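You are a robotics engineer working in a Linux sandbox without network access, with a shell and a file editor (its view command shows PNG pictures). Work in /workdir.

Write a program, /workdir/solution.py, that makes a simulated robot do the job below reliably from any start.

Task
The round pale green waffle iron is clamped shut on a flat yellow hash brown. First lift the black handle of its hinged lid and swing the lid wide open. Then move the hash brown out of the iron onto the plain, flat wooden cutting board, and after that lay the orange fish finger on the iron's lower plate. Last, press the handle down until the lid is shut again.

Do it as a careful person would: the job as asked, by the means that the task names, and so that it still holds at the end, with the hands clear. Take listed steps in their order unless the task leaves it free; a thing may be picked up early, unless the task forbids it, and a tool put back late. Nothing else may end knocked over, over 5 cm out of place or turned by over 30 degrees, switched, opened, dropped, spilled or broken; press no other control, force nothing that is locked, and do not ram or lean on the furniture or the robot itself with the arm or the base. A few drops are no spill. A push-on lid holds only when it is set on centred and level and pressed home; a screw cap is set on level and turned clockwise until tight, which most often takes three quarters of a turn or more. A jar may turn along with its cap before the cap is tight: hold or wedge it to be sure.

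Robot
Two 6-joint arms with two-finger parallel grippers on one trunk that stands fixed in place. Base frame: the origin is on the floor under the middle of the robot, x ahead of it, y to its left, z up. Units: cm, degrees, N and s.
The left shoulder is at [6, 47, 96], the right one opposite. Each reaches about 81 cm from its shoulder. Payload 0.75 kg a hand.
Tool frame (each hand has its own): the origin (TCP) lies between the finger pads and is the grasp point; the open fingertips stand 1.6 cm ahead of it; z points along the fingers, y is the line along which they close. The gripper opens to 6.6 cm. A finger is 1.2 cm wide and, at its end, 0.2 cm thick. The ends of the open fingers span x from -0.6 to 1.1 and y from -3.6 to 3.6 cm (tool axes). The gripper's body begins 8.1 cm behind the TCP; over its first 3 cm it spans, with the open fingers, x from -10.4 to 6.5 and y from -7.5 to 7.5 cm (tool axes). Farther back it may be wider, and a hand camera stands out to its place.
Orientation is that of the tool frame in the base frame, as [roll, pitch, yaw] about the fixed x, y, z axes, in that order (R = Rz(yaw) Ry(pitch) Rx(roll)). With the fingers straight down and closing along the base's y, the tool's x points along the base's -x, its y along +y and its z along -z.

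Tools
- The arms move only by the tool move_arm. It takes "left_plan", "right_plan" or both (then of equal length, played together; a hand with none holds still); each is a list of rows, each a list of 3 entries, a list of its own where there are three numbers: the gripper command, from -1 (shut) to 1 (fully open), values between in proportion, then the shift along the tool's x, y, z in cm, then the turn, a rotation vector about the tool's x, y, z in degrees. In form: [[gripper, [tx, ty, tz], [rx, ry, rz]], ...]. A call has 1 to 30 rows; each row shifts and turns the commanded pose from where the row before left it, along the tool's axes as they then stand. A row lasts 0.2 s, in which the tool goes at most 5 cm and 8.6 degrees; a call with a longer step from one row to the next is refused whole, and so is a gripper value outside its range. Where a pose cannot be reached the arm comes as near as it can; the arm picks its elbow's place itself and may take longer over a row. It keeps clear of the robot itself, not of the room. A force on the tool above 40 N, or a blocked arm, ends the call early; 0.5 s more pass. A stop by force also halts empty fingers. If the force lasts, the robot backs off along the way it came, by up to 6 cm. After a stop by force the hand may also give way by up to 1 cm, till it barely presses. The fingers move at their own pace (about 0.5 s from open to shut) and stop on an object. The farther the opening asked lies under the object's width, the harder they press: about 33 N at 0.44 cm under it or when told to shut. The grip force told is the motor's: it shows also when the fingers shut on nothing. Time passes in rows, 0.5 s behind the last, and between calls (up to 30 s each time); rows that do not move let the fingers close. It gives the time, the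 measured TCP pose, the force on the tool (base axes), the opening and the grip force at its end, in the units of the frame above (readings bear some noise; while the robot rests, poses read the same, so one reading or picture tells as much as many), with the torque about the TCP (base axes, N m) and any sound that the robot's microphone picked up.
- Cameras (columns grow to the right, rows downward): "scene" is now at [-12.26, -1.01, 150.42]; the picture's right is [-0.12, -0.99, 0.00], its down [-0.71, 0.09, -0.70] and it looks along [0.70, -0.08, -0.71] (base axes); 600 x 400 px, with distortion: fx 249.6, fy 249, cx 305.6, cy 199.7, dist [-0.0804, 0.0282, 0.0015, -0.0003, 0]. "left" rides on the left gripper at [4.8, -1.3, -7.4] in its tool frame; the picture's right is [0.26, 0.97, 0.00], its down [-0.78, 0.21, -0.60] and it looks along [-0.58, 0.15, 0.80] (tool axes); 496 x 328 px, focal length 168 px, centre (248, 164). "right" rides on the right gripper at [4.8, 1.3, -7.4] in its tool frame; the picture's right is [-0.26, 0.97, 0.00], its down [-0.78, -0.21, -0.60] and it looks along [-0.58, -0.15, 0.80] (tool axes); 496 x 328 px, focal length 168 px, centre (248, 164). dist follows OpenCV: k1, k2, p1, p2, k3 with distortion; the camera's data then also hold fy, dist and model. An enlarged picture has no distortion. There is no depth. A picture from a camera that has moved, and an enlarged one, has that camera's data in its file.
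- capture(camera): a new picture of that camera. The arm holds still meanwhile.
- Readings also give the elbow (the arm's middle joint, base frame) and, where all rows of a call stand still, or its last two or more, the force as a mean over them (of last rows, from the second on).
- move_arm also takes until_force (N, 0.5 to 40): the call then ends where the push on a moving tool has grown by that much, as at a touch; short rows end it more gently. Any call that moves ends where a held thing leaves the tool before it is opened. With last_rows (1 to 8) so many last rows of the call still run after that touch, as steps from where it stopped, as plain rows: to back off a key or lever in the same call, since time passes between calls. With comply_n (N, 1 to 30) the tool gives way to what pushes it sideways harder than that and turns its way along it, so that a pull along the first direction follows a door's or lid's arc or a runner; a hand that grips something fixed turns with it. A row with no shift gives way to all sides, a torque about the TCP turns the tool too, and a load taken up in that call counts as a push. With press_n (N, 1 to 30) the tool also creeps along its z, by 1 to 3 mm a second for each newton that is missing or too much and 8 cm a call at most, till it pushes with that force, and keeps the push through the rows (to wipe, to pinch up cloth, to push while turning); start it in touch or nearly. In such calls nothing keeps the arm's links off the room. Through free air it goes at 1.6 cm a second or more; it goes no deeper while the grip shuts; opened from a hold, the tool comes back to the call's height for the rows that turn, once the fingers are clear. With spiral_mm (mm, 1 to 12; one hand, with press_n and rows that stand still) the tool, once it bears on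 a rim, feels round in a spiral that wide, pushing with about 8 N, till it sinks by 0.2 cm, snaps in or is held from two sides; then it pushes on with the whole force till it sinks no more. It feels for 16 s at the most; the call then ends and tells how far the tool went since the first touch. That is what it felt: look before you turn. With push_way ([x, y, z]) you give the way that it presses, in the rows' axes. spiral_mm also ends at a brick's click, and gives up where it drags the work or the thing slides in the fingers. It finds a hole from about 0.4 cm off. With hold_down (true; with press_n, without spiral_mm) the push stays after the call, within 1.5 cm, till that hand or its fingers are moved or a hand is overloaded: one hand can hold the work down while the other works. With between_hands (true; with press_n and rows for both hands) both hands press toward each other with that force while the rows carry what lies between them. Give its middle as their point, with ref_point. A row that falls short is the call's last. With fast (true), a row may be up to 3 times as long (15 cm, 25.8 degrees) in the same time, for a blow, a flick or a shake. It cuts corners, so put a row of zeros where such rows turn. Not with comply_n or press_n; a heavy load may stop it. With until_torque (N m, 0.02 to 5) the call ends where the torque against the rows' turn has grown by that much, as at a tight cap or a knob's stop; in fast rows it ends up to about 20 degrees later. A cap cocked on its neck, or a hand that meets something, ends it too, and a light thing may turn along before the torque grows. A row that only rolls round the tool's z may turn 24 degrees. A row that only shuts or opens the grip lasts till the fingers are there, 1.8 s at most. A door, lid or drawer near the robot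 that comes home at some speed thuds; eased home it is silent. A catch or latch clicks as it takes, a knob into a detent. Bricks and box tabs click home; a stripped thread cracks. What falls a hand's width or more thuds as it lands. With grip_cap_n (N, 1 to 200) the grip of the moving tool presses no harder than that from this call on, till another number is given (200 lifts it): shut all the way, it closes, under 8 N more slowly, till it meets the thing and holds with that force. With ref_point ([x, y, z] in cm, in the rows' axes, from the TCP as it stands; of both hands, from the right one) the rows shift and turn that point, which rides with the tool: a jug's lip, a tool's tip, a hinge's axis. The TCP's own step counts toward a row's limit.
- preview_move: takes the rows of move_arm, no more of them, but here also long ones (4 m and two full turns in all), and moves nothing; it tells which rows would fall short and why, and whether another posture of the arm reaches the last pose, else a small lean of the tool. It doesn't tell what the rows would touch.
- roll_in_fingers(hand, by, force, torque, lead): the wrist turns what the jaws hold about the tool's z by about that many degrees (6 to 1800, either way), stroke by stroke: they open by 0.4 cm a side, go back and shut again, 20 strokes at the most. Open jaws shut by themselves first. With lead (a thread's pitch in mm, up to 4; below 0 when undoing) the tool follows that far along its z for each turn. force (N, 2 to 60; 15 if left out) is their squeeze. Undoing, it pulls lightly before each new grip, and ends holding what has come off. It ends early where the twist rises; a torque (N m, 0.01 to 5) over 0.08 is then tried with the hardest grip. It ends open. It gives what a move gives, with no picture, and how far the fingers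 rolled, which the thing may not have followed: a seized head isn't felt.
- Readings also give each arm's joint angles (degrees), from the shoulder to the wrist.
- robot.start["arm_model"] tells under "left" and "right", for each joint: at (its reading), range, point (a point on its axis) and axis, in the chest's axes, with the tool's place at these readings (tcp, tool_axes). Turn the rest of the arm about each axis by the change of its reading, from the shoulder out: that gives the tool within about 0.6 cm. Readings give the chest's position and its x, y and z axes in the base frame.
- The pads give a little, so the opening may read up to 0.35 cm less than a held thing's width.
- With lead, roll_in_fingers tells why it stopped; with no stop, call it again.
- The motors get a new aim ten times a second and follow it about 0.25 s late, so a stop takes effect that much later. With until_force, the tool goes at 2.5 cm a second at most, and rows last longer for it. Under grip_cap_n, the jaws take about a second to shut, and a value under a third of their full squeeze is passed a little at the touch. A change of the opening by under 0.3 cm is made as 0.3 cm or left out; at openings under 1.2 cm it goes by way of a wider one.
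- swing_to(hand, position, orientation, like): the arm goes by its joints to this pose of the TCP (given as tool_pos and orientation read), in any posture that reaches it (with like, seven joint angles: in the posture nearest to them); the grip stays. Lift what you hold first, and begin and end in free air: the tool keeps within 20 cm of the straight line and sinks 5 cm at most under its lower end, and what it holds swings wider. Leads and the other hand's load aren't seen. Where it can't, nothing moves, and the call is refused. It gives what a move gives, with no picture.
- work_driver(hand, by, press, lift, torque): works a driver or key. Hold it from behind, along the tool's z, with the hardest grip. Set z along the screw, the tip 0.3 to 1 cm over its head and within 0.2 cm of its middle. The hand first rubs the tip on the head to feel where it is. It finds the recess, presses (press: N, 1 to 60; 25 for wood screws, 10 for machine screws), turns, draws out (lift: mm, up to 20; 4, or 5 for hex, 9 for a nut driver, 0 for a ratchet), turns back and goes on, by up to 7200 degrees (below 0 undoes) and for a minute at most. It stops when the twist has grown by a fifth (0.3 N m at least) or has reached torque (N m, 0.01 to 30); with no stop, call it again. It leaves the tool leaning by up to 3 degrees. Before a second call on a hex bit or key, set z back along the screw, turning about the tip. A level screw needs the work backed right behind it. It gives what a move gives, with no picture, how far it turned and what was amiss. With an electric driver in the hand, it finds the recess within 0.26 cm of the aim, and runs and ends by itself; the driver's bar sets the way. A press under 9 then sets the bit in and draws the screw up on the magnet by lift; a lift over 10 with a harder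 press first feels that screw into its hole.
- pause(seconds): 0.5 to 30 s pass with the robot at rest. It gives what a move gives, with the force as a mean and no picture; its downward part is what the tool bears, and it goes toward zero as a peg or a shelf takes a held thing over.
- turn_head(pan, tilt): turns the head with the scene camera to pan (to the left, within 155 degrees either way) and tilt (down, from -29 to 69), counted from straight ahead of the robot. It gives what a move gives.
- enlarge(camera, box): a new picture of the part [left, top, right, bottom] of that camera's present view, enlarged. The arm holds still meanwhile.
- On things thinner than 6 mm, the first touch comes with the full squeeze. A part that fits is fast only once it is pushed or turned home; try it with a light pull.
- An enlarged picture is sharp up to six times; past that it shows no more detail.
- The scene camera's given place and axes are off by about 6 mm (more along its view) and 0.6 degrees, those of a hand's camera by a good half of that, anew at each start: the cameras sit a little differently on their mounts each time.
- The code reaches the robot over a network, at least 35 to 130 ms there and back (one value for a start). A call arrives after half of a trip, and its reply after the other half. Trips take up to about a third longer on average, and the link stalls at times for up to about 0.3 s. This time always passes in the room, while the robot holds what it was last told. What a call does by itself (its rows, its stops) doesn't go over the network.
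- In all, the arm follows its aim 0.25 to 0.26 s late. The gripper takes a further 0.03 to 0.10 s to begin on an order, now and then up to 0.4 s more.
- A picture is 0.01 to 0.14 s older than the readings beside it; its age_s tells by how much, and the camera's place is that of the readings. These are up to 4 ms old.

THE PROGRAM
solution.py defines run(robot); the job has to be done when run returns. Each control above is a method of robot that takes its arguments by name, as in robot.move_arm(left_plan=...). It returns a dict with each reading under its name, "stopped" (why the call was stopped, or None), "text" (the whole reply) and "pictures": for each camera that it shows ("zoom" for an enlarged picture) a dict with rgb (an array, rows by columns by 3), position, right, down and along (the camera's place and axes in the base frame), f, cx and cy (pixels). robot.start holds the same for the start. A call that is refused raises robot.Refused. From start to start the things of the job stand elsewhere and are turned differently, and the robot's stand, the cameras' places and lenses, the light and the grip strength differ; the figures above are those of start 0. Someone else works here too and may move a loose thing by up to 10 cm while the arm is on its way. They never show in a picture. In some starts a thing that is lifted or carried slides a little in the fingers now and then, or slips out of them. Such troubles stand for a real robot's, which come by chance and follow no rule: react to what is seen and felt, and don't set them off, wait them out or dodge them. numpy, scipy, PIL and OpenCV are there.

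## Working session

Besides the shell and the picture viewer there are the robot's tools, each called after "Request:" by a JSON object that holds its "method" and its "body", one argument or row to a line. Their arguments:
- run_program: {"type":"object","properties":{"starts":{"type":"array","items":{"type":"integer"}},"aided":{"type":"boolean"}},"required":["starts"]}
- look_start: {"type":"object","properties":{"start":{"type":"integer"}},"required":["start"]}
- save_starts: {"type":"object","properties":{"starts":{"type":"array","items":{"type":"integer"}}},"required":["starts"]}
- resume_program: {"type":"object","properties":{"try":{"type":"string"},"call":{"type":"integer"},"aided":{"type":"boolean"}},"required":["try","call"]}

Start 0 reads:
t: 0.0
left_tool_pos: [30.06, 47.06, 115.84]
left_orientation: [-179.9, -0.2, 179.9]
left_wrist_force: [0.4, 0.2, -0.3]
left_ft_torque: [0.0, 0.05, 0.04]
left_grip_width: 6.6
left_grip_force: 0.1
left_joint angles: [-0.2, -19.3, 0.0, 90.8, 0.1, 108.8, -0.2]
left_elbow: [1.69, 46.99, 126.29]
right_tool_pos: [30.06, -46.96, 115.82]
right_orientation: [179.9, -0.4, -179.9]
right_wrist_force: [0.2, 0.2, 0.1]
right_ft_torque: [-0.03, 0.02, -0.01]
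right_grip_width: 6.6
right_grip_force: 0.1
right_joint angles: [0.0, -19.2, 0.0, 90.8, 0.1, 108.9, -0.1]
right_elbow: [1.79, -47.0, 126.29]
chest position: [0.01, -0.0, 96.0]
chest axes: [[1.0, 0.0, 0.0], [0.0, 1.0, 0.0], [0.0, 0.0, 1.0]]
head pan, tilt: [-6.8, 45.5]
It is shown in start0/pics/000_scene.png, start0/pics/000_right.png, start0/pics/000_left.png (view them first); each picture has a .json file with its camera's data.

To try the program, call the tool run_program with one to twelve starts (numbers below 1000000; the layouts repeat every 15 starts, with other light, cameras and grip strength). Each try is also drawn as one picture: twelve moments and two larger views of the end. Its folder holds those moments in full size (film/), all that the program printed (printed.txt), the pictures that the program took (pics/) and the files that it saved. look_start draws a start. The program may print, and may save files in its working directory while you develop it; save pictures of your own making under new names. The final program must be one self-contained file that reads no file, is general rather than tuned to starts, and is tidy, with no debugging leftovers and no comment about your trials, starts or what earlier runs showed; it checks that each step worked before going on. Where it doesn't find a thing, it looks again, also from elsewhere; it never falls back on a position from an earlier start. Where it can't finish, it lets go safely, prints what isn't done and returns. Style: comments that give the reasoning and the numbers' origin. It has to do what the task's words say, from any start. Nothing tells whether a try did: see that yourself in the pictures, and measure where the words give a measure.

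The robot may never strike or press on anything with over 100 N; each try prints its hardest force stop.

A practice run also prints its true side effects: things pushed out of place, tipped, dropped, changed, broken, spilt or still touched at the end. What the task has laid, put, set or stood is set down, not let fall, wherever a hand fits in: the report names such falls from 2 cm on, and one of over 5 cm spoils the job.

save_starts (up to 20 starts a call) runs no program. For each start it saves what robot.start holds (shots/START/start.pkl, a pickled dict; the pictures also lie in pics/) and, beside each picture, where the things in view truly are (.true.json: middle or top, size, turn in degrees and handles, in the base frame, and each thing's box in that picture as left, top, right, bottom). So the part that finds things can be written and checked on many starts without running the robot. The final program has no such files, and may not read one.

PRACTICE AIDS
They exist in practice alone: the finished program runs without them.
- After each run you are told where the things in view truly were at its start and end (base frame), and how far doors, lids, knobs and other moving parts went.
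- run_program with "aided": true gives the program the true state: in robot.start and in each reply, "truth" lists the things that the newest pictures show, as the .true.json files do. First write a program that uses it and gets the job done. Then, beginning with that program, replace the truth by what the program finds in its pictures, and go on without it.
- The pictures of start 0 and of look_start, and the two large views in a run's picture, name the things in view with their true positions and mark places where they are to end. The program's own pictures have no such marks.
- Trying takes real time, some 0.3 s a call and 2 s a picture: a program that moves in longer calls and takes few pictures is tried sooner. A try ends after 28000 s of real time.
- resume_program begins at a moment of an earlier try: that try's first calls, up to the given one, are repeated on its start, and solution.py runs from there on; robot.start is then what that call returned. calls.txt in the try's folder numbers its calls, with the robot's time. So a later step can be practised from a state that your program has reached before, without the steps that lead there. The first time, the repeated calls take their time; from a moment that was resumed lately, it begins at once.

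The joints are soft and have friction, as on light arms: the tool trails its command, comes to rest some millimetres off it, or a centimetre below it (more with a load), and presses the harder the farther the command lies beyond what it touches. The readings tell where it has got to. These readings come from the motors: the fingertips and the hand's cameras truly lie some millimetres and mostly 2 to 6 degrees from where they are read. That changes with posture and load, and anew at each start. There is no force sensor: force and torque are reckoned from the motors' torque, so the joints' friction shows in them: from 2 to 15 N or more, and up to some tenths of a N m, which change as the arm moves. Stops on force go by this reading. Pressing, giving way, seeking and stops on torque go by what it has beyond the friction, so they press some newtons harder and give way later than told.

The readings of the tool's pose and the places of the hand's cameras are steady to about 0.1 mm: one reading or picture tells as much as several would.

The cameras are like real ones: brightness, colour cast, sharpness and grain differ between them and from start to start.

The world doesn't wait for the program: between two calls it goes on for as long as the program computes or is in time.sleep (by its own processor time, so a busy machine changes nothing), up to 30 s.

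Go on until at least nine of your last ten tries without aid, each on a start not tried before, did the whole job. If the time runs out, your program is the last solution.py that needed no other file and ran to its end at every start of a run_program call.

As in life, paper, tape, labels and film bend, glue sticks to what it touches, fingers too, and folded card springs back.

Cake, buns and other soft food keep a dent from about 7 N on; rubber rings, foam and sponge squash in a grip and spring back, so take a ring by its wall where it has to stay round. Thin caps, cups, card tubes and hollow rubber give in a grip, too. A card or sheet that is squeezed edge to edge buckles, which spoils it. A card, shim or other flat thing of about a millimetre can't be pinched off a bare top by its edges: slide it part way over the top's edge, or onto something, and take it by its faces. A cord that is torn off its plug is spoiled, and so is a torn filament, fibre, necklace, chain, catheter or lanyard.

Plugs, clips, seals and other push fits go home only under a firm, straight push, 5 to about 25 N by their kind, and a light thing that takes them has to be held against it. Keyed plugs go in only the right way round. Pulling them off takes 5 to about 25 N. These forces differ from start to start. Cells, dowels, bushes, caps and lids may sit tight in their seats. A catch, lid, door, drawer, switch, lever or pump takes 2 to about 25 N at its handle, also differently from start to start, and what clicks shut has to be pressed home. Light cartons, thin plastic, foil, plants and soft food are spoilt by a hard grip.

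```bash
cd /workdir; ls -laR . | head -50; cat start0/pics/*.json; nproc; free -g; python3 -c "import cv2, scipy, numpy; print(cv2.__version__, scipy.__version__, numpy.__version__)"; pip list 2>/dev/null
```

```text
.:
total 16
drwxr-xr-x  4 agent agent 4096 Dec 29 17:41 .
drwxr-xr-x 22 root  root  4096 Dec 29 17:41 ..
drwxr-xr-x  2 agent agent 4096 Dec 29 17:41 pics
drwxr-xr-x  3 agent agent 4096 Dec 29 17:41 start0

./pics:
total 8
drwxr-xr-x 2 agent agent 4096 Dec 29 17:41 .
drwxr-xr-x 4 agent agent 4096 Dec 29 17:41 ..

./start0:
total 12
drwxr-xr-x 3 agent agent 4096 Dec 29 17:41 .
drwxr-xr-x 4 agent agent 4096 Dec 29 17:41 ..
drwxr-xr-x 2 agent agent 4096 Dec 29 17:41 pics

./start0/pics:
total 864
drwxr-xr-x 2 agent agent   4096 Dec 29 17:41 .
drwxr-xr-x 3 agent agent   4096 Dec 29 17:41 ..
-rw-r--r-- 1 agent agent    196 Jan  1  1970 000_left.json
-rw-r--r-- 1 agent agent 259247 Jan  1  1970 000_left.png
-rw-r--r-- 1 agent agent    195 Jan  1  1970 000_right.json
-rw-r--r-- 1 agent agent 218886 Jan  1  1970 000_right.png
-rw-r--r-- 1 agent agent    274 Jan  1  1970 000_scene.json
-rw-r--r-- 1 agent agent 378928 Jan  1  1970 000_scene.png
{"position": [25.18, 45.73, 123.21], "right": [-0.2551, 0.9669, -0.0009], "down": [0.7786, 0.2059, 0.5928], "along": [0.5734, 0.1506, -0.8053], "f": 168.2, "cx": 248.0, "cy": 164.0, "age_s": 0.11}{"position": [25.35, -45.76, 123.34], "right": [0.255, 0.9669, -0.0007], "down": [0.7808, -0.2055, 0.59], "along": [0.5704, -0.151, -0.8074], "f": 168.2, "cx": 248.0, "cy": 164.0, "age_s": 0.114}{"position": [-12.26, -1.01, 150.42], "right": [-0.1191, -0.9929, 0.0], "down": [-0.7081, 0.085, -0.701], "along": [0.696, -0.0835, -0.7131], "f": 249.6, "cx": 305.6, "cy": 199.7, "fy": 249.0, "dist": [-0.0804, 0.0282, 0.0015, -0.0003, 0], "model":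 "radial", "age_s": 0.112}2
               total        used        free      shared  buff/cache   available
Mem:               3           0           3           0           0           3
Swap:              0           0           0
4.12.0 1.16.1 2.3.5
```

View /workdir/start0/pics/000_scene.png

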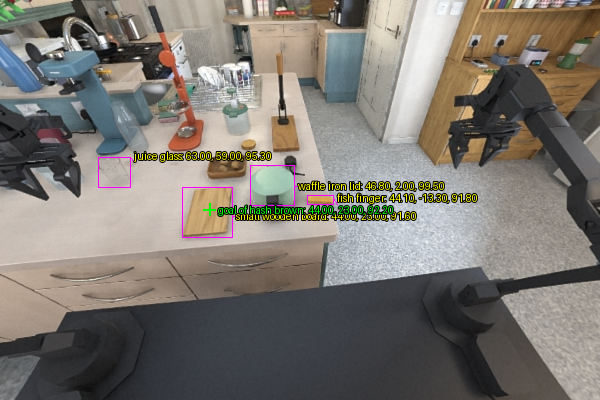

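View /workdir/start0/pics/000_right.png

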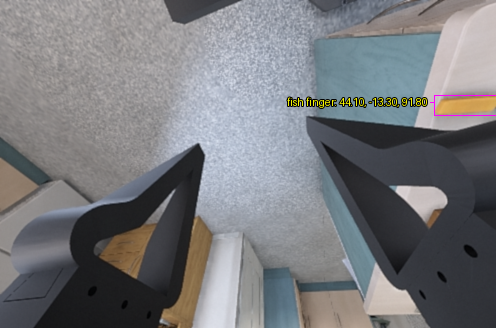

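View /workdir/start0/pics/000_left.png

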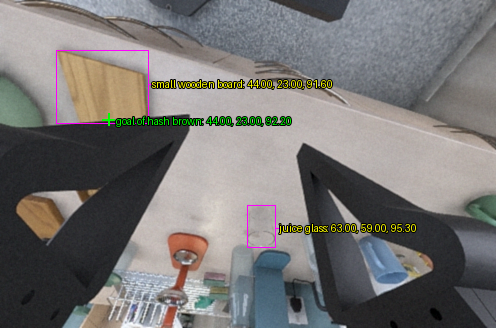

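Request:
{"method": "save_starts", "body": {
  "starts": [0,1,2,3,4,5,6,7,8,9,10,11,12,13,14,15,16,17,18,19]
}}

```text
shots/0: start.pkl, pics/000_scene.true.json, pics/000_right.true.json, pics/000_left.true.json
shots/1: start.pkl, pics/000_scene.true.json, pics/000_right.true.json, pics/000_left.true.json
shots/2: start.pkl, pics/000_scene.true.json, pics/000_right.true.json, pics/000_left.true.json
shots/3: start.pkl, pics/000_scene.true.json, pics/000_right.true.json, pics/000_left.true.json
shots/4: start.pkl, pics/000_scene.true.json, pics/000_right.true.json, pics/000_left.true.json
shots/5: start.pkl, pics/000_scene.true.json, pics/000_right.true.json, pics/000_left.true.json
shots/6: start.pkl, pics/000_scene.true.json, pics/000_right.true.json, pics/000_left.true.json
shots/7: start.pkl, pics/000_scene.true.json, pics/000_right.true.json, pics/000_left.true.json
shots/8: start.pkl, pics/000_scene.true.json, pics/000_right.true.json, pics/000_left.true.json
shots/9: start.pkl, pics/000_scene.true.json, pics/000_right.true.json, pics/000_left.true.json
shots/10: start.pkl, pics/000_scene.true.json, pics/000_right.true.json, pics/000_left.true.json
shots/11: start.pkl, pics/000_scene.true.json, pics/000_right.true.json, pics/000_left.true.json
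shots/12: start.pkl, pics/000_scene.true.json, pics/000_right.true.json, pics/000_left.true.json
shots/13: start.pkl, pics/000_scene.true.json, pics/000_right.true.json, pics/000_left.true.json
shots/14: start.pkl, pics/000_scene.true.json, pics/000_right.true.json, pics/000_left.true.json
shots/15: start.pkl, pics/000_scene.true.json, pics/000_right.true.json, pics/000_left.true.json
shots/16: start.pkl, pics/000_scene.true.json, pics/000_right.true.json, pics/000_left.true.json
shots/17: start.pkl, pics/000_scene.true.json, pics/000_right.true.json, pics/000_left.true.json
shots/18: start.pkl, pics/000_scene.true.json, pics/000_right.true.json, pics/000_left.true.json
shots/19: start.pkl, pics/000_scene.true.json, pics/000_right.true.json, pics/000_left.true.json
```

```bash
cd /workdir; ls shots/0 shots/0/pics; cat shots/0/pics/000_scene.true.json; echo; python3 -c "
import pickle
s=pickle.load(open('shots/0/start.pkl','rb'))
for k,v in s.items():
    if k=='pictures':
        for c,p in v.items(): print(c,{a:(b if a!='rgb' else b.shape) for a,b in p.items()})
    else: print(k,':',v)
"
```

```text
shots/0:
pics
start.pkl

shots/0/pics:
000_left.json
000_left.png
000_left.true.json
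000_right.json
000_right.png
000_right.true.json
000_scene.json
000_scene.png
000_scene.true.json
{"time_s": 0.0, "things": [{"name": "waffle iron lid", "centre": [46.8, 2.0, 99.5], "handles": [[38.2, 2.0, 99.2]], "moves": "turns", "axis": [0.0, 1.0, 0.0], "pivot": [54.8, 2.0, 98.4], "now": -0.0, "shut_open": [0.0, 100.0], "box": [250, 165, 294, 205]}, {"name": "small wooden board", "top": [44.0, 23.0, 92.2], "size": [19.0, 12.0], "yaw": 0.0}, {"name": "fish finger", "centre": [44.1, -13.3, 91.8], "size": [8.5, 2.6, 1.6], "yaw": 79.0, "tilt": 0, "foot_top_z": [91.0, 92.6], "box": [307, 195, 333, 204]}, {"name": "small wooden board", "centre": [44.0, 23.0, 91.6], "size": [20.0, 13.0, 1.2], "yaw": 0.0, "tilt": 0, "foot_top_z": [91.0, 92.2], "box": [182, 187, 232, 237]}, {"name": "juice glass", "centre": [63.0, 59.0, 95.3], "size": [7.0, 6.8, 8.5], "yaw": -90.0, "tilt": 0, "foot_top_z": [91.0, 99.5], "box": [98, 157, 130, 187]}]}
stopped : None
text : t: 0.0
left_tool_pos: [30.06, 47.06, 115.84]
left_orientation: [-179.9, -0.2, 179.9]
left_wrist_force: [0.4, 0.2, -0.3]
left_ft_torque: [0.0, 0.05, 0.04]
left_grip_width: 6.6
left_grip_force: 0.1
left_joint angles: [-0.2, -19.3, 0.0, 90.8, 0.1, 108.8, -0.2]
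left_elbow: [1.69, 46.99, 126.29]
right_tool_pos: [30.06, -46.96, 115.82]
right_orientation: [179.9, -0.4, -179.9]
right_wrist_force: [0.2, 0.2, 0.1]
right_ft_torque: [-0.03, 0.02, -0.01]
right_grip_width: 6.6
right_grip_force: 0.1
right_joint angles: [0.0, -19.2, 0.0, 90.8, 0.1, 108.9, -0.1]
right_elbow: [1.79, -47.0, 126.29]
chest position: [0.01, -0.0, 96.0]
chest axes: [[1.0, 0.0, 0.0], [0.0, 1.0, 0.0], [0.0, 0.0, 1.0]]
head pan, tilt: [-6.8, 45.5]
t : 0.0
left_tool_pos : [30.06, 47.06, 115.84]
left_orientation : [-179.9, -0.2, 179.9]
left_wrist_force : [0.4, 0.2, -0.3]
left_ft_torque : [0.0, 0.05, 0.04]
left_grip_width : 6.6
left_grip_force : 0.1
left_joint angles : [-0.2, -19.3, 0.0, 90.8, 0.1, 108.8, -0.2]
left_elbow : [1.69, 46.99, 126.29]
right_tool_pos : [30.06, -46.96, 115.82]
right_orientation : [179.9, -0.4, -179.9]
right_wrist_force : [0.2, 0.2, 0.1]
right_ft_torque : [-0.03, 0.02, -0.01]
right_grip_width : 6.6
right_grip_force : 0.1
right_joint angles : [0.0, -19.2, 0.0, 90.8, 0.1, 108.9, -0.1]
right_elbow : [1.79, -47.0, 126.29]
chest position : [0.01, -0.0, 96.0]
chest axes : [[1.0, 0.0, 0.0], [0.0, 1.0, 0.0], [0.0, 0.0, 1.0]]
head pan, tilt : [-6.8, 45.5]
scene {'position': array([-12.26,  -1.01, 150.42]), 'right': array([-0.1191, -0.9929,  0.    ]), 'down': array([-0.7081,  0.085 , -0.701 ]), 'along': array([ 0.696 , -0.0835, -0.7131]), 'f': 249.6, 'cx': 305.6, 'cy': 199.7, 'fy': 249.0, 'dist': array([-0.0804,  0.0282,  0.0015, -0.0003,  0.    ]), 'model': 'radial', 'age_s': 0.112, 'rgb': (400, 600, 3)}
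right {'position': array([ 25.35, -45.76, 123.34]), 'right': array([ 2.550e-01,  9.669e-01, -7.000e-04]), 'down': array([ 0.7808, -0.2055,  0.59  ]), 'along': array([ 0.5704, -0.151 , -0.8074]), 'f': 168.2, 'cx': 248.0, 'cy': 164.0, 'age_s': 0.114, 'rgb': (328, 496, 3)}
left {'position': array([ 25.18,  45.73, 123.21]), 'right': array([-2.551e-01,  9.669e-01, -9.000e-04]), 'down': array([0.7786, 0.2059, 0.5928]), 'along': array([ 0.5734,  0.1506, -0.8053]), 'f': 168.2, 'cx': 248.0, 'cy': 164.0, 'age_s': 0.11, 'rgb': (328, 496, 3)}
arm_model : {'left': {'at': [-0.16, -19.28, 0.0, 90.77, 0.06, 108.79, -0.24], 'range': [[-175.0, 175.0], [-104.0, 70.0], [0.0, 0.0], [2.0, 178.0], [-175.0, 175.0], [-105.0, 126.0], [-175.0, 175.0]], 'point': [[6.0, 47.0, -4.8], [6.0, 47.0, 0.0], [6.0, 47.0, 0.0], [1.72, 46.99, 30.28], [20.68, 47.04, 36.63], [30.17, 47.07, 39.81], [30.11, 47.06, 29.33]], 'axis': [[0.0, 0.0, -1.0], [-0.0028, 1.0, 0.0], [0.0, 0.0, 0.0], [-0.0028, 1.0, 0.0], [-0.9483, -0.0027, -0.3174], [-0.0025, 1.0, -0.001], [0.005, 0.001, 1.0]], 'slides': [False, False, False, False, False, False, False], 'tcp': [30.07, 47.05, 19.83], 'tool_axes': [[-1.0, 0.0009, 0.0042], [0.0009, 1.0, -0.001], [-0.0042, -0.001, -1.0]]}, 'right': {'at': [-0.01, -19.19, 0.0, 90.77, 0.14, 108.91, -0.07], 'range': [[-175.0, 175.0], [-104.0, 70.0], [0.0, 0.0], [2.0, 178.0], [-175.0, 175.0], [-105.0, 126.0], [-175.0, 175.0]], 'point': [[6.0, -47.0, -4.81], [6.0, -47.0, 0.0], [6.0, -47.0, 0.0], [1.76, -47.0, 30.29], [20.74, -47.0, 36.61], [30.22, -47.0, 39.77], [30.14, -46.98, 29.3]], 'axis': [[0.0, 0.0, 1.0], [0.0001, 1.0, 0.0], [0.0, 0.0, 0.0], [0.0001, 1.0, 0.0], [0.9487, -0.0001, 0.3161], [-0.0007, 1.0, 0.0023], [-0.0085, 0.0023, -1.0]], 'slides': [False, False, False, False, False, False, False],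 'tcp': [30.06, -46.96, 19.8], 'tool_axes': [[-1.0, -0.0011, 0.0077], [-0.001, 1.0, 0.0024], [-0.0077, 0.0023, -1.0]]}}
```

```bash
cd /workdir; for i in $(seq 0 19); do echo "== $i"; python3 -c "
import json,pickle
s=pickle.load(open('shots/$i/start.pkl','rb'))
print(s['pictures']['scene']['position'], s.get('head pan, tilt'), s['left_tool_pos'], s['right_tool_pos'], s['chest position'] if 'chest position' in s else '')
d=json.load(open('shots/$i/pics/000_scene.true.json'))
for t in (d if isinstance(d,list) else d.get('things',d)): print('  ',t)
"; done
```

```text
== 0
[-12.26  -1.01 150.42] [-6.8, 45.5] [30.06, 47.06, 115.84] [30.06, -46.96, 115.82] [0.01, -0.0, 96.0]
   {'name': 'waffle iron lid', 'centre': [46.8, 2.0, 99.5], 'handles': [[38.2, 2.0, 99.2]], 'moves': 'turns', 'axis': [0.0, 1.0, 0.0], 'pivot': [54.8, 2.0, 98.4], 'now': -0.0, 'shut_open': [0.0, 100.0], 'box': [250, 165, 294, 205]}
   {'name': 'small wooden board', 'top': [44.0, 23.0, 92.2], 'size': [19.0, 12.0], 'yaw': 0.0}
   {'name': 'fish finger', 'centre': [44.1, -13.3, 91.8], 'size': [8.5, 2.6, 1.6], 'yaw': 79.0, 'tilt': 0, 'foot_top_z': [91.0, 92.6], 'box': [307, 195, 333, 204]}
   {'name': 'small wooden board', 'centre': [44.0, 23.0, 91.6], 'size': [20.0, 13.0, 1.2], 'yaw': 0.0, 'tilt': 0, 'foot_top_z': [91.0, 92.2], 'box': [182, 187, 232, 237]}
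   {'name': 'juice glass', 'centre': [63.0, 59.0, 95.3], 'size': [7.0, 6.8, 8.5], 'yaw': -90.0, 'tilt': 0, 'foot_top_z': [91.0, 99.5], 'box': [98, 157, 130, 187]}
== 1
[-11.71   1.18 151.51] [7.5, 38.4] [30.02, 47.05, 115.85] [30.07, -46.94, 115.83] [0.0, -0.0, 96.01]
   {'name': 'waffle iron lid', 'centre': [46.8, 7.0, 99.5], 'handles': [[38.2, 7.0, 99.2]], 'moves': 'turns', 'axis': [0.0, 1.0, 0.0], 'pivot': [54.8, 7.0, 98.4], 'now': -0.0, 'shut_open': [0.0, 100.0], 'box': [292, 196, 341, 240]}
   {'name': 'small wooden board', 'top': [44.0, 28.0, 92.2], 'size': [19.0, 12.0], 'yaw': 0.0}
   {'name': 'fish finger', 'centre': [33.1, -7.0, 91.8], 'size': [8.5, 2.6, 1.6], 'yaw': -142.0, 'tilt': 0, 'foot_top_z': [91.0, 92.6], 'box': [350, 261, 377, 289]}
   {'name': 'small wooden board', 'centre': [44.0, 28.0, 91.6], 'size': [20.0, 13.0, 1.2], 'yaw': 0.0, 'tilt': 0, 'foot_top_z': [91.0, 92.2], 'box': [214, 208, 275, 261]}
   {'name': 'juice glass', 'centre': [63.0, 64.0, 95.3], 'size': [7.0, 6.8, 8.5], 'yaw': -90.0, 'tilt': 0, 'foot_top_z': [91.0, 99.5], 'box': [154, 164, 179, 193]}
== 2
[-11.77   1.54 151.5 ] [9.7, 38.5] [30.03, 47.0, 115.82] [30.06, -47.05, 115.86] [0.0, 0.0, 96.0]
   {'name': 'waffle iron lid', 'centre': [46.8, 2.0, 99.5], 'handles': [[38.2, 2.0, 99.2]], 'moves': 'turns', 'axis': [0.0, 1.0, 0.0], 'pivot': [54.8, 2.0, 98.4], 'now': -0.0, 'shut_open': [0.0, 100.0], 'box': [314, 196, 369, 245]}
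   {'name': 'small wooden board', 'top': [44.0, 23.0, 92.2], 'size': [19.0, 12.0], 'yaw': 0.0}
   {'name': 'fish finger', 'centre': [31.8, -7.3, 91.8], 'size': [8.5, 2.6, 1.6], 'yaw': 93.0, 'tilt': 0, 'foot_top_z': [91.0, 92.6], 'box': [354, 278, 392, 293]}
   {'name': 'small wooden board', 'centre': [44.0, 23.0, 91.6], 'size': [20.0, 13.0, 1.2], 'yaw': 0.0, 'tilt': 0, 'foot_top_z': [91.0, 92.2], 'box': [228, 207, 293, 266]}
   {'name': 'juice glass', 'centre': [63.0, 59.0, 95.3], 'size': [7.0, 6.8, 8.5], 'yaw': -90.0, 'tilt': 0, 'foot_top_z': [91.0, 99.5], 'box': [162, 157, 189, 188]}
== 3
[-11.69   0.31 151.42] [2.0, 39.0] [30.06, 47.05, 115.76] [30.04, -46.99, 115.86] [0.0, 0.01, 96.01]
   {'name': 'waffle iron lid', 'centre': [46.8, 2.0, 99.5], 'handles': [[38.2, 2.0, 99.2]], 'moves': 'turns', 'axis': [0.0, 1.0, 0.0], 'pivot': [54.8, 2.0, 98.4], 'now': -0.0, 'shut_open': [0.0, 100.0], 'box': [281, 194, 334, 241]}
   {'name': 'small wooden board', 'top': [44.0, 23.0, 92.2], 'size': [19.0, 12.0], 'yaw': 0.0}
   {'name': 'fish finger', 'centre': [41.3, -9.9, 91.8], 'size': [8.5, 2.6, 1.6], 'yaw': -173.0, 'tilt': 0, 'foot_top_z': [91.0, 92.6], 'box': [344, 235, 360, 262]}
   {'name': 'small wooden board', 'centre': [44.0, 23.0, 91.6], 'size': [20.0, 13.0, 1.2], 'yaw': 0.0, 'tilt': 0, 'foot_top_z': [91.0, 92.2], 'box': [197, 213, 259, 270]}
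   {'name': 'juice glass', 'centre': [63.0, 59.0, 95.3], 'size': [7.0, 6.8, 8.5], 'yaw': -90.0, 'tilt': 0, 'foot_top_z': [91.0, 99.5], 'box': [117, 169, 148, 202]}
== 4
[-11.41  -0.66 152.13] [-4.1, 34.5] [30.05, 47.02, 115.78] [30.06, -47.01, 115.8] [0.02, 0.0, 96.01]
   {'name': 'waffle iron lid', 'centre': [46.8, 2.0, 99.5], 'handles': [[38.2, 2.0, 99.2]], 'moves': 'turns', 'axis': [0.0, 1.0, 0.0], 'pivot': [54.8, 2.0, 98.4], 'now': -0.0, 'shut_open': [0.0, 100.0], 'box': [250, 220, 305, 271]}
   {'name': 'small wooden board', 'top': [44.0, 23.0, 92.2], 'size': [19.0, 12.0], 'yaw': 0.0}
   {'name': 'fish finger', 'centre': [39.4, -12.8, 91.8], 'size': [8.5, 2.6, 1.6], 'yaw': 30.0, 'tilt': 0, 'foot_top_z': [91.0, 92.6], 'box': [324, 266, 352, 294]}
   {'name': 'small wooden board', 'centre': [44.0, 23.0, 91.6], 'size': [20.0, 13.0, 1.2], 'yaw': 0.0, 'tilt': 0, 'foot_top_z': [91.0, 92.2], 'box': [161, 245, 229, 310]}
   {'name': 'juice glass', 'centre': [63.0, 59.0, 95.3], 'size': [7.0, 6.8, 8.5], 'yaw': -90.0, 'tilt': 0, 'foot_top_z': [91.0, 99.5], 'box': [71, 204, 106, 240]}
== 5
[-11.76   1.48 151.5 ] [9.4, 38.5] [30.01, 46.97, 115.83] [30.04, -47.01, 115.82] [0.01, 0.01, 96.01]
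   {'name': 'waffle iron lid', 'centre': [46.8, 2.0, 99.5], 'handles': [[38.2, 2.0, 99.2]], 'moves': 'turns', 'axis': [0.0, 1.0, 0.0], 'pivot': [54.8, 2.0, 98.4], 'now': -0.0, 'shut_open': [0.0, 100.0], 'box': [315, 195, 375, 249]}
   {'name': 'small wooden board', 'top': [44.0, 23.0, 92.2], 'size': [19.0, 12.0], 'yaw': 0.0}
   {'name': 'fish finger', 'centre': [34.8, -10.6, 91.8], 'size': [8.5, 2.6, 1.6], 'yaw': 121.0, 'tilt': 0, 'foot_top_z': [91.0, 92.6], 'box': [377, 273, 415, 296]}
   {'name': 'small wooden board', 'centre': [44.0, 23.0, 91.6], 'size': [20.0, 13.0, 1.2], 'yaw': 0.0, 'tilt': 0, 'foot_top_z': [91.0, 92.2], 'box': [220, 208, 291, 273]}
   {'name': 'juice glass', 'centre': [63.0, 59.0, 95.3], 'size': [7.0, 6.8, 8.5], 'yaw': -90.0, 'tilt': 0, 'foot_top_z': [91.0, 99.5], 'box': [145, 154, 174, 188]}
== 6
[-11.63   0.5  151.55] [3.2, 38.1] [30.05, 47.02, 115.79] [30.04, -47.02, 115.83] [-0.02, 0.0, 96.0]
   {'name': 'waffle iron lid', 'centre': [46.8, 2.0, 99.5], 'handles': [[38.2, 2.0, 99.2]], 'moves': 'turns', 'axis': [0.0, 1.0, 0.0], 'pivot': [54.8, 2.0, 98.4], 'now': -0.0, 'shut_open': [0.0, 100.0], 'box': [287, 201, 345, 255]}
   {'name': 'small wooden board', 'top': [44.0, 23.0, 92.2], 'size': [19.0, 12.0], 'yaw': 0.0}
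   {'name': 'fish finger', 'centre': [43.1, -8.6, 91.8], 'size': [8.5, 2.6, 1.6], 'yaw': 178.0, 'tilt': 0, 'foot_top_z': [91.0, 92.6], 'box': [352, 243, 365, 272]}
   {'name': 'small wooden board', 'centre': [44.0, 23.0, 91.6], 'size': [20.0, 13.0, 1.2], 'yaw': 0.0, 'tilt': 0, 'foot_top_z': [91.0, 92.2], 'box': [193, 222, 263, 285]}
   {'name': 'juice glass', 'centre': [63.0, 59.0, 95.3], 'size': [7.0, 6.8, 8.5], 'yaw': -90.0, 'tilt': 0, 'foot_top_z': [91.0, 99.5], 'box': [108, 172, 141, 207]}
== 7
[-11.62   2.25 152.24] [13.9, 33.9] [30.04, 47.02, 115.83] [30.07, -47.05, 115.83] [0.01, 0.0, 96.02]
   {'name': 'waffle iron lid', 'centre': [46.8, 2.0, 99.5], 'handles': [[38.2, 2.0, 99.2]], 'moves': 'turns', 'axis': [0.0, 1.0, 0.0], 'pivot': [54.8, 2.0, 98.4], 'now': -0.0, 'shut_open': [0.0, 100.0], 'box': [338, 231, 398, 286]}
   {'name': 'small wooden board', 'top': [44.0, 23.0, 92.2], 'size': [19.0, 12.0], 'yaw': 0.0}
   {'name': 'fish finger', 'centre': [51.6, -12.9, 91.8], 'size': [8.5, 2.6, 1.6], 'yaw': 87.0, 'tilt': 0, 'foot_top_z': [91.0, 92.6], 'box': [407, 263, 443, 279]}
   {'name': 'waffle iron', 'top': [47.0, 2.0, 95.8], 'size': [9.8, 9.8], 'yaw': -90.0}
   {'name': 'small wooden board', 'centre': [44.0, 23.0, 91.6], 'size': [20.0, 13.0, 1.2], 'yaw': 0.0, 'tilt': 0, 'foot_top_z': [91.0, 92.2], 'box': [244, 239, 314, 306]}
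   {'name': 'juice glass', 'centre': [63.0, 59.0, 95.3], 'size': [7.0, 6.8, 8.5], 'yaw': -90.0, 'tilt': 0, 'foot_top_z': [91.0, 99.5], 'box': [178, 183, 204, 215]}
== 8
[-12.07  -0.37 150.64] [-2.4, 44.0] [30.01, 46.97, 115.85] [30.04, -46.95, 115.83] [-0.0, 0.02, 96.0]
   {'name': 'waffle iron lid', 'centre': [46.8, 2.0, 99.5], 'handles': [[38.2, 2.0, 99.2]], 'moves': 'turns', 'axis': [0.0, 1.0, 0.0], 'pivot': [54.8, 2.0, 98.4], 'now': -0.0, 'shut_open': [0.0, 100.0], 'box': [250, 162, 310, 214]}
   {'name': 'small wooden board', 'top': [44.0, 23.0, 92.2], 'size': [19.0, 12.0], 'yaw': 0.0}
   {'name': 'fish finger', 'centre': [34.7, -15.0, 91.8], 'size': [8.5, 2.6, 1.6], 'yaw': -14.0, 'tilt': 0, 'foot_top_z': [91.0, 92.6], 'box': [349, 225, 363, 257]}
   {'name': 'small wooden board', 'centre': [44.0, 23.0, 91.6], 'size': [20.0, 13.0, 1.2], 'yaw': 0.0, 'tilt': 0, 'foot_top_z': [91.0, 92.2], 'box': [159, 188, 228, 251]}
   {'name': 'juice glass', 'centre': [63.0, 59.0, 95.3], 'size': [7.0, 6.8, 8.5], 'yaw': -90.0, 'tilt': 0, 'foot_top_z': [91.0, 99.5], 'box': [59, 142, 99, 180]}
== 9
[-11.36   1.   152.36] [6.1, 33.1] [30.0, 47.04, 115.8] [30.05, -47.02, 115.86] [0.0, 0.01, 96.01]
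   {'name': 'waffle iron lid', 'centre': [51.8, -3.0, 99.5], 'handles': [[43.2, -3.0, 99.2]], 'moves': 'turns', 'axis': [0.0, 1.0, 0.0], 'pivot': [59.8, -3.0, 98.4], 'now': -0.0, 'shut_open': [0.0, 100.0], 'box': [317, 219, 361, 257]}
   {'name': 'small wooden board', 'top': [49.0, 18.0, 92.2], 'size': [19.0, 12.0], 'yaw': 0.0}
   {'name': 'fish finger', 'centre': [45.2, -18.5, 91.8], 'size': [8.5, 2.6, 1.6], 'yaw': 50.0, 'tilt': 0, 'foot_top_z': [91.0, 92.6], 'box': [372, 258, 399, 279]}
   {'name': 'small wooden board', 'centre': [49.0, 18.0, 91.6], 'size': [20.0, 13.0, 1.2], 'yaw': 0.0, 'tilt': 0, 'foot_top_z': [91.0, 92.2], 'box': [247, 231, 298, 278]}
   {'name': 'juice glass', 'centre': [68.0, 54.0, 95.3], 'size': [7.0, 6.8, 8.5], 'yaw': -90.0, 'tilt': 0, 'foot_top_z': [91.0, 99.5], 'box': [187, 192, 208, 218]}
== 10
[-12.45   0.64 150.06] [4.4, 48.0] [30.02, 46.97, 115.78] [30.05, -47.01, 115.91] [0.0, 0.02, 96.01]
   {'name': 'waffle iron lid', 'centre': [46.8, 7.0, 99.5], 'handles': [[38.2, 7.0, 99.2]], 'moves': 'turns', 'axis': [0.0, 1.0, 0.0], 'pivot': [54.8, 7.0, 98.4], 'now': -0.0, 'shut_open': [0.0, 100.0], 'box': [268, 140, 326, 189]}
   {'name': 'small wooden board', 'top': [44.0, 28.0, 92.2], 'size': [19.0, 12.0], 'yaw': 0.0}
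   {'name': 'fish finger', 'centre': [33.2, -5.0, 91.8], 'size': [8.5, 2.6, 1.6], 'yaw': -41.0, 'tilt': 0, 'foot_top_z': [91.0, 92.6], 'box': [328, 212, 359, 239]}
   {'name': 'small wooden board', 'centre': [44.0, 28.0, 91.6], 'size': [20.0, 13.0, 1.2], 'yaw': 0.0, 'tilt': 0, 'foot_top_z': [91.0, 92.2], 'box': [181, 158, 249, 217]}
   {'name': 'juice glass', 'centre': [63.0, 64.0, 95.3], 'size': [7.0, 6.8, 8.5], 'yaw': -90.0, 'tilt': 0, 'foot_top_z': [91.0, 99.5], 'box': [99, 108, 133, 144]}
== 11
[-12.19   0.86 150.5 ] [5.8, 44.9] [30.05, 47.02, 115.81] [30.06, -47.04, 115.86] [-0.0, -0.01, 95.99]
   {'name': 'waffle iron lid', 'centre': [46.8, 2.0, 99.5], 'handles': [[38.2, 2.0, 99.2]], 'moves': 'turns', 'axis': [0.0, 1.0, 0.0], 'pivot': [54.8, 2.0, 98.4], 'now': -0.0, 'shut_open': [0.0, 100.0], 'box': [296, 163, 344, 205]}
   {'name': 'small wooden board', 'top': [44.0, 23.0, 92.2], 'size': [19.0, 12.0], 'yaw': 0.0}
   {'name': 'fish finger', 'centre': [41.9, -13.7, 91.8], 'size': [8.5, 2.6, 1.6], 'yaw': -58.0, 'tilt': 0, 'foot_top_z': [91.0, 92.6], 'box': [356, 206, 384, 222]}
   {'name': 'small wooden board', 'centre': [44.0, 23.0, 91.6], 'size': [20.0, 13.0, 1.2], 'yaw': 0.0, 'tilt': 0, 'foot_top_z': [91.0, 92.2], 'box': [220, 176, 276, 226]}
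   {'name': 'juice glass', 'centre': [63.0, 59.0, 95.3], 'size': [7.0, 6.8, 8.5], 'yaw': -90.0, 'tilt': 0, 'foot_top_z': [91.0, 99.5], 'box': [152, 132, 179, 162]}
== 12
[-11.34   0.98 152.4 ] [6.0, 32.9] [30.03, 47.03, 115.77] [30.05, -46.96, 115.82] [0.0, 0.02, 96.01]
   {'name': 'waffle iron lid', 'centre': [46.8, 2.0, 99.5], 'handles': [[38.2, 2.0, 99.2]], 'moves': 'turns', 'axis': [0.0, 1.0, 0.0], 'pivot': [54.8, 2.0, 98.4], 'now': -0.0, 'shut_open': [0.0, 100.0], 'box': [300, 232, 355, 283]}
   {'name': 'small wooden board', 'top': [44.0, 23.0, 92.2], 'size': [19.0, 12.0], 'yaw': 0.0}
   {'name': 'fish finger', 'centre': [52.1, -13.3, 91.8], 'size': [8.5, 2.6, 1.6], 'yaw': 115.0, 'tilt': 0, 'foot_top_z': [91.0, 92.6], 'box': [367, 254, 397, 270]}
   {'name': 'small wooden board', 'centre': [44.0, 23.0, 91.6], 'size': [20.0, 13.0, 1.2], 'yaw': 0.0, 'tilt': 0, 'foot_top_z': [91.0, 92.2], 'box': [210, 247, 277, 308]}
   {'name': 'juice glass', 'centre': [63.0, 59.0, 95.3], 'size': [7.0, 6.8, 8.5], 'yaw': -90.0, 'tilt': 0, 'foot_top_z': [91.0, 99.5], 'box': [139, 197, 168, 230]}
== 13
[-1.209e+01 -4.000e-02  1.506e+02] [-0.2, 44.3] [30.06, 47.01, 115.77] [30.02, -46.94, 115.83] [-0.02, -0.0, 96.0]
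   {'name': 'waffle iron lid', 'centre': [46.8, 2.0, 99.5], 'handles': [[38.2, 2.0, 99.2]], 'moves': 'turns', 'axis': [0.0, 1.0, 0.0], 'pivot': [54.8, 2.0, 98.4], 'now': -0.0, 'shut_open': [0.0, 100.0], 'box': [274, 169, 319, 209]}
   {'name': 'small wooden board', 'top': [44.0, 23.0, 92.2], 'size': [19.0, 12.0], 'yaw': 0.0}
   {'name': 'fish finger', 'centre': [49.9, -12.7, 91.8], 'size': [8.5, 2.6, 1.6], 'yaw': -23.0, 'tilt': 0, 'foot_top_z': [91.0, 92.6], 'box': [333, 186, 347, 205]}
   {'name': 'small wooden board', 'centre': [44.0, 23.0, 91.6], 'size': [20.0, 13.0, 1.2], 'yaw': 0.0, 'tilt': 0, 'foot_top_z': [91.0, 92.2], 'box': [205, 188, 256, 235]}
   {'name': 'juice glass', 'centre': [63.0, 59.0, 95.3], 'size': [7.0, 6.8, 8.5], 'yaw': -90.0, 'tilt': 0, 'foot_top_z': [91.0, 99.5], 'box': [130, 152, 159, 181]}
== 14
[-12.58   0.78 149.88] [5.5, 49.2] [30.04, 47.07, 115.77] [30.09, -47.04, 115.81] [-0.0, 0.0, 95.99]
   {'name': 'waffle iron lid', 'centre': [46.8, 7.0, 99.5], 'handles': [[38.2, 7.0, 99.2]], 'moves': 'turns', 'axis': [0.0, 1.0, 0.0], 'pivot': [54.8, 7.0, 98.4], 'now': -0.0, 'shut_open': [0.0, 100.0], 'box': [277, 140, 329, 186]}
   {'name': 'small wooden board', 'top': [44.0, 28.0, 92.2], 'size': [19.0, 12.0], 'yaw': 0.0}
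   {'name': 'fish finger', 'centre': [34.4, -6.0, 91.8], 'size': [8.5, 2.6, 1.6], 'yaw': 130.0, 'tilt': 0, 'foot_top_z': [91.0, 92.6], 'box': [333, 203, 363, 226]}
   {'name': 'waffle iron', 'top': [47.0, 7.0, 95.8], 'size': [9.8, 9.8], 'yaw': -90.0}
   {'name': 'small wooden board', 'centre': [44.0, 28.0, 91.6], 'size': [20.0, 13.0, 1.2], 'yaw': 0.0, 'tilt': 0, 'foot_top_z': [91.0, 92.2], 'box': [198, 157, 259, 210]}
   {'name': 'juice glass', 'centre': [63.0, 64.0, 95.3], 'size': [7.0, 6.8, 8.5], 'yaw': -90.0, 'tilt': 0, 'foot_top_z': [91.0, 99.5], 'box': [125, 112, 156, 144]}
== 15
[-13.18   2.79 149.7 ] [20.3, 50.5] [30.07, 47.01, 115.84] [30.07, -46.96, 115.81] [-0.02, -0.0, 96.01]
   {'name': 'waffle iron lid', 'centre': [46.8, 2.0, 99.5], 'handles': [[38.2, 2.0, 99.2]], 'moves': 'turns', 'axis': [0.0, 1.0, 0.0], 'pivot': [54.8, 2.0, 98.4], 'now': -0.0, 'shut_open': [0.0, 100.0], 'box': [351, 143, 400, 186]}
   {'name': 'small wooden board', 'top': [44.0, 23.0, 92.2], 'size': [19.0, 12.0], 'yaw': 0.0}
   {'name': 'fish finger', 'centre': [44.1, -13.3, 91.8], 'size': [8.5, 2.6, 1.6], 'yaw': 79.0, 'tilt': 0, 'foot_top_z': [91.0, 92.6], 'box': [404, 189, 434, 207]}
   {'name': 'small wooden board', 'centre': [44.0, 23.0, 91.6], 'size': [20.0, 13.0, 1.2], 'yaw': 0.0, 'tilt': 0, 'foot_top_z': [91.0, 92.2], 'box': [274, 144, 332, 195]}
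   {'name': 'juice glass', 'centre': [63.0, 59.0, 95.3], 'size': [7.0, 6.8, 8.5], 'yaw': -90.0, 'tilt': 0, 'foot_top_z': [91.0, 99.5], 'box': [224, 92, 246, 121]}
== 16
[-12.48   1.55 150.2 ] [10.7, 47.0] [30.01, 47.07, 115.84] [30.07, -46.96, 115.82] [-0.0, -0.01, 96.02]
   {'name': 'waffle iron lid', 'centre': [46.8, 7.0, 99.5], 'handles': [[38.2, 7.0, 99.2]], 'moves': 'turns', 'axis': [0.0, 1.0, 0.0], 'pivot': [54.8, 7.0, 98.4], 'now': -0.0, 'shut_open': [0.0, 100.0], 'box': [302, 154, 353, 199]}
   {'name': 'small wooden board', 'top': [44.0, 28.0, 92.2], 'size': [19.0, 12.0], 'yaw': 0.0}
   {'name': 'fish finger', 'centre': [33.1, -7.0, 91.8], 'size': [8.5, 2.6, 1.6], 'yaw': -142.0, 'tilt': 0, 'foot_top_z': [91.0, 92.6], 'box': [361, 220, 387, 249]}
   {'name': 'small wooden board', 'centre': [44.0, 28.0, 91.6], 'size': [20.0, 13.0, 1.2], 'yaw': 0.0, 'tilt': 0, 'foot_top_z': [91.0, 92.2], 'box': [223, 165, 284, 219]}
   {'name': 'juice glass', 'centre': [63.0, 64.0, 95.3], 'size': [7.0, 6.8, 8.5], 'yaw': -90.0, 'tilt': 0, 'foot_top_z': [91.0, 99.5], 'box': [160, 119, 187, 149]}
== 17
[-11.58   0.2  151.64] [1.3, 37.6] [30.03, 46.98, 115.83] [30.06, -47.05, 115.86] [0.0, 0.01, 96.01]
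   {'name': 'waffle iron lid', 'centre': [46.8, 2.0, 99.5], 'handles': [[38.2, 2.0, 99.2]], 'moves': 'turns', 'axis': [0.0, 1.0, 0.0], 'pivot': [54.8, 2.0, 98.4], 'now': -0.0, 'shut_open': [0.0, 100.0], 'box': [273, 202, 333, 257]}
   {'name': 'small wooden board', 'top': [44.0, 23.0, 92.2], 'size': [19.0, 12.0], 'yaw': 0.0}
   {'name': 'fish finger', 'centre': [31.8, -7.3, 91.8], 'size': [8.5, 2.6, 1.6], 'yaw': 93.0, 'tilt': 0, 'foot_top_z': [91.0, 92.6], 'box': [324, 291, 366, 305]}
   {'name': 'small wooden board', 'centre': [44.0, 23.0, 91.6], 'size': [20.0, 13.0, 1.2], 'yaw': 0.0, 'tilt': 0, 'foot_top_z': [91.0, 92.2], 'box': [176, 225, 249, 290]}
   {'name': 'juice glass', 'centre': [63.0, 59.0, 95.3], 'size': [7.0, 6.8, 8.5], 'yaw': -90.0, 'tilt': 0, 'foot_top_z': [91.0, 99.5], 'box': [87, 174, 121, 211]}
== 18
[-11.52   1.55 152.11] [9.6, 34.7] [30.03, 47.03, 115.75] [30.06, -47.01, 115.84] [-0.0, 0.0, 95.99]
   {'name': 'waffle iron lid', 'centre': [46.8, 2.0, 99.5], 'handles': [[38.2, 2.0, 99.2]], 'moves': 'turns', 'axis': [0.0, 1.0, 0.0], 'pivot': [54.8, 2.0, 98.4], 'now': -0.0, 'shut_open': [0.0, 100.0], 'box': [310, 220, 369, 275]}
   {'name': 'small wooden board', 'top': [44.0, 23.0, 92.2], 'size': [19.0, 12.0], 'yaw': 0.0}
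   {'name': 'fish finger', 'centre': [41.3, -9.9, 91.8], 'size': [8.5, 2.6, 1.6], 'yaw': -173.0, 'tilt': 0, 'foot_top_z': [91.0, 92.6], 'box': [377, 272, 394, 303]}
   {'name': 'small wooden board', 'centre': [44.0, 23.0, 91.6], 'size': [20.0, 13.0, 1.2], 'yaw': 0.0, 'tilt': 0, 'foot_top_z': [91.0, 92.2], 'box': [214, 233, 286, 298]}
   {'name': 'juice glass', 'centre': [63.0, 59.0, 95.3], 'size': [7.0, 6.8, 8.5], 'yaw': -90.0, 'tilt': 0, 'foot_top_z': [91.0, 99.5], 'box': [143, 178, 172, 213]}
== 19
[-11.91   3.07 152.15] [19.3, 34.4] [30.05, 47.01, 115.79] [30.07, -47.0, 115.8] [0.01, -0.01, 96.0]
   {'name': 'waffle iron lid', 'centre': [46.8, 2.0, 99.5], 'handles': [[38.2, 2.0, 99.2]], 'moves': 'turns', 'axis': [0.0, 1.0, 0.0], 'pivot': [54.8, 2.0, 98.4], 'now': -0.0, 'shut_open': [0.0, 100.0], 'box': [352, 224, 404, 272]}
   {'name': 'small wooden board', 'top': [44.0, 23.0, 92.2], 'size': [19.0, 12.0], 'yaw': 0.0}
   {'name': 'fish finger', 'centre': [39.4, -12.8, 91.8], 'size': [8.5, 2.6, 1.6], 'yaw': 30.0, 'tilt': 0, 'foot_top_z': [91.0, 92.6], 'box': [415, 281, 441, 312]}
   {'name': 'small wooden board', 'centre': [44.0, 23.0, 91.6], 'size': [20.0, 13.0, 1.2], 'yaw': 0.0, 'tilt': 0, 'foot_top_z': [91.0, 92.2], 'box': [268, 226, 332, 283]}
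   {'name': 'juice glass', 'centre': [63.0, 59.0, 95.3], 'size': [7.0, 6.8, 8.5], 'yaw': -90.0, 'tilt': 0, 'foot_top_z': [91.0, 99.5], 'box': [220, 174, 240, 201]}
```

```bash
cd /workdir; mkdir -p tmp; python3 -c "
import pickle,cv2,numpy as np
ims=[]
for i in range(20):
    s=pickle.load(open(f'shots/{i}/start.pkl','rb'))
    im=s['pictures']['scene']['rgb'][:,:,::-1].copy()
    cv2.putText(im,str(i),(5,25),0,0.9,(0,0,255),2)
    ims.append(im)
for k in range(0,18,6):
    cv2.imwrite(f'tmp/m{k}.png',np.vstack([np.hstack(ims[k:k+3]),np.hstack(ims[k+3:k+6])]))
"
```

```text
(no output)
```

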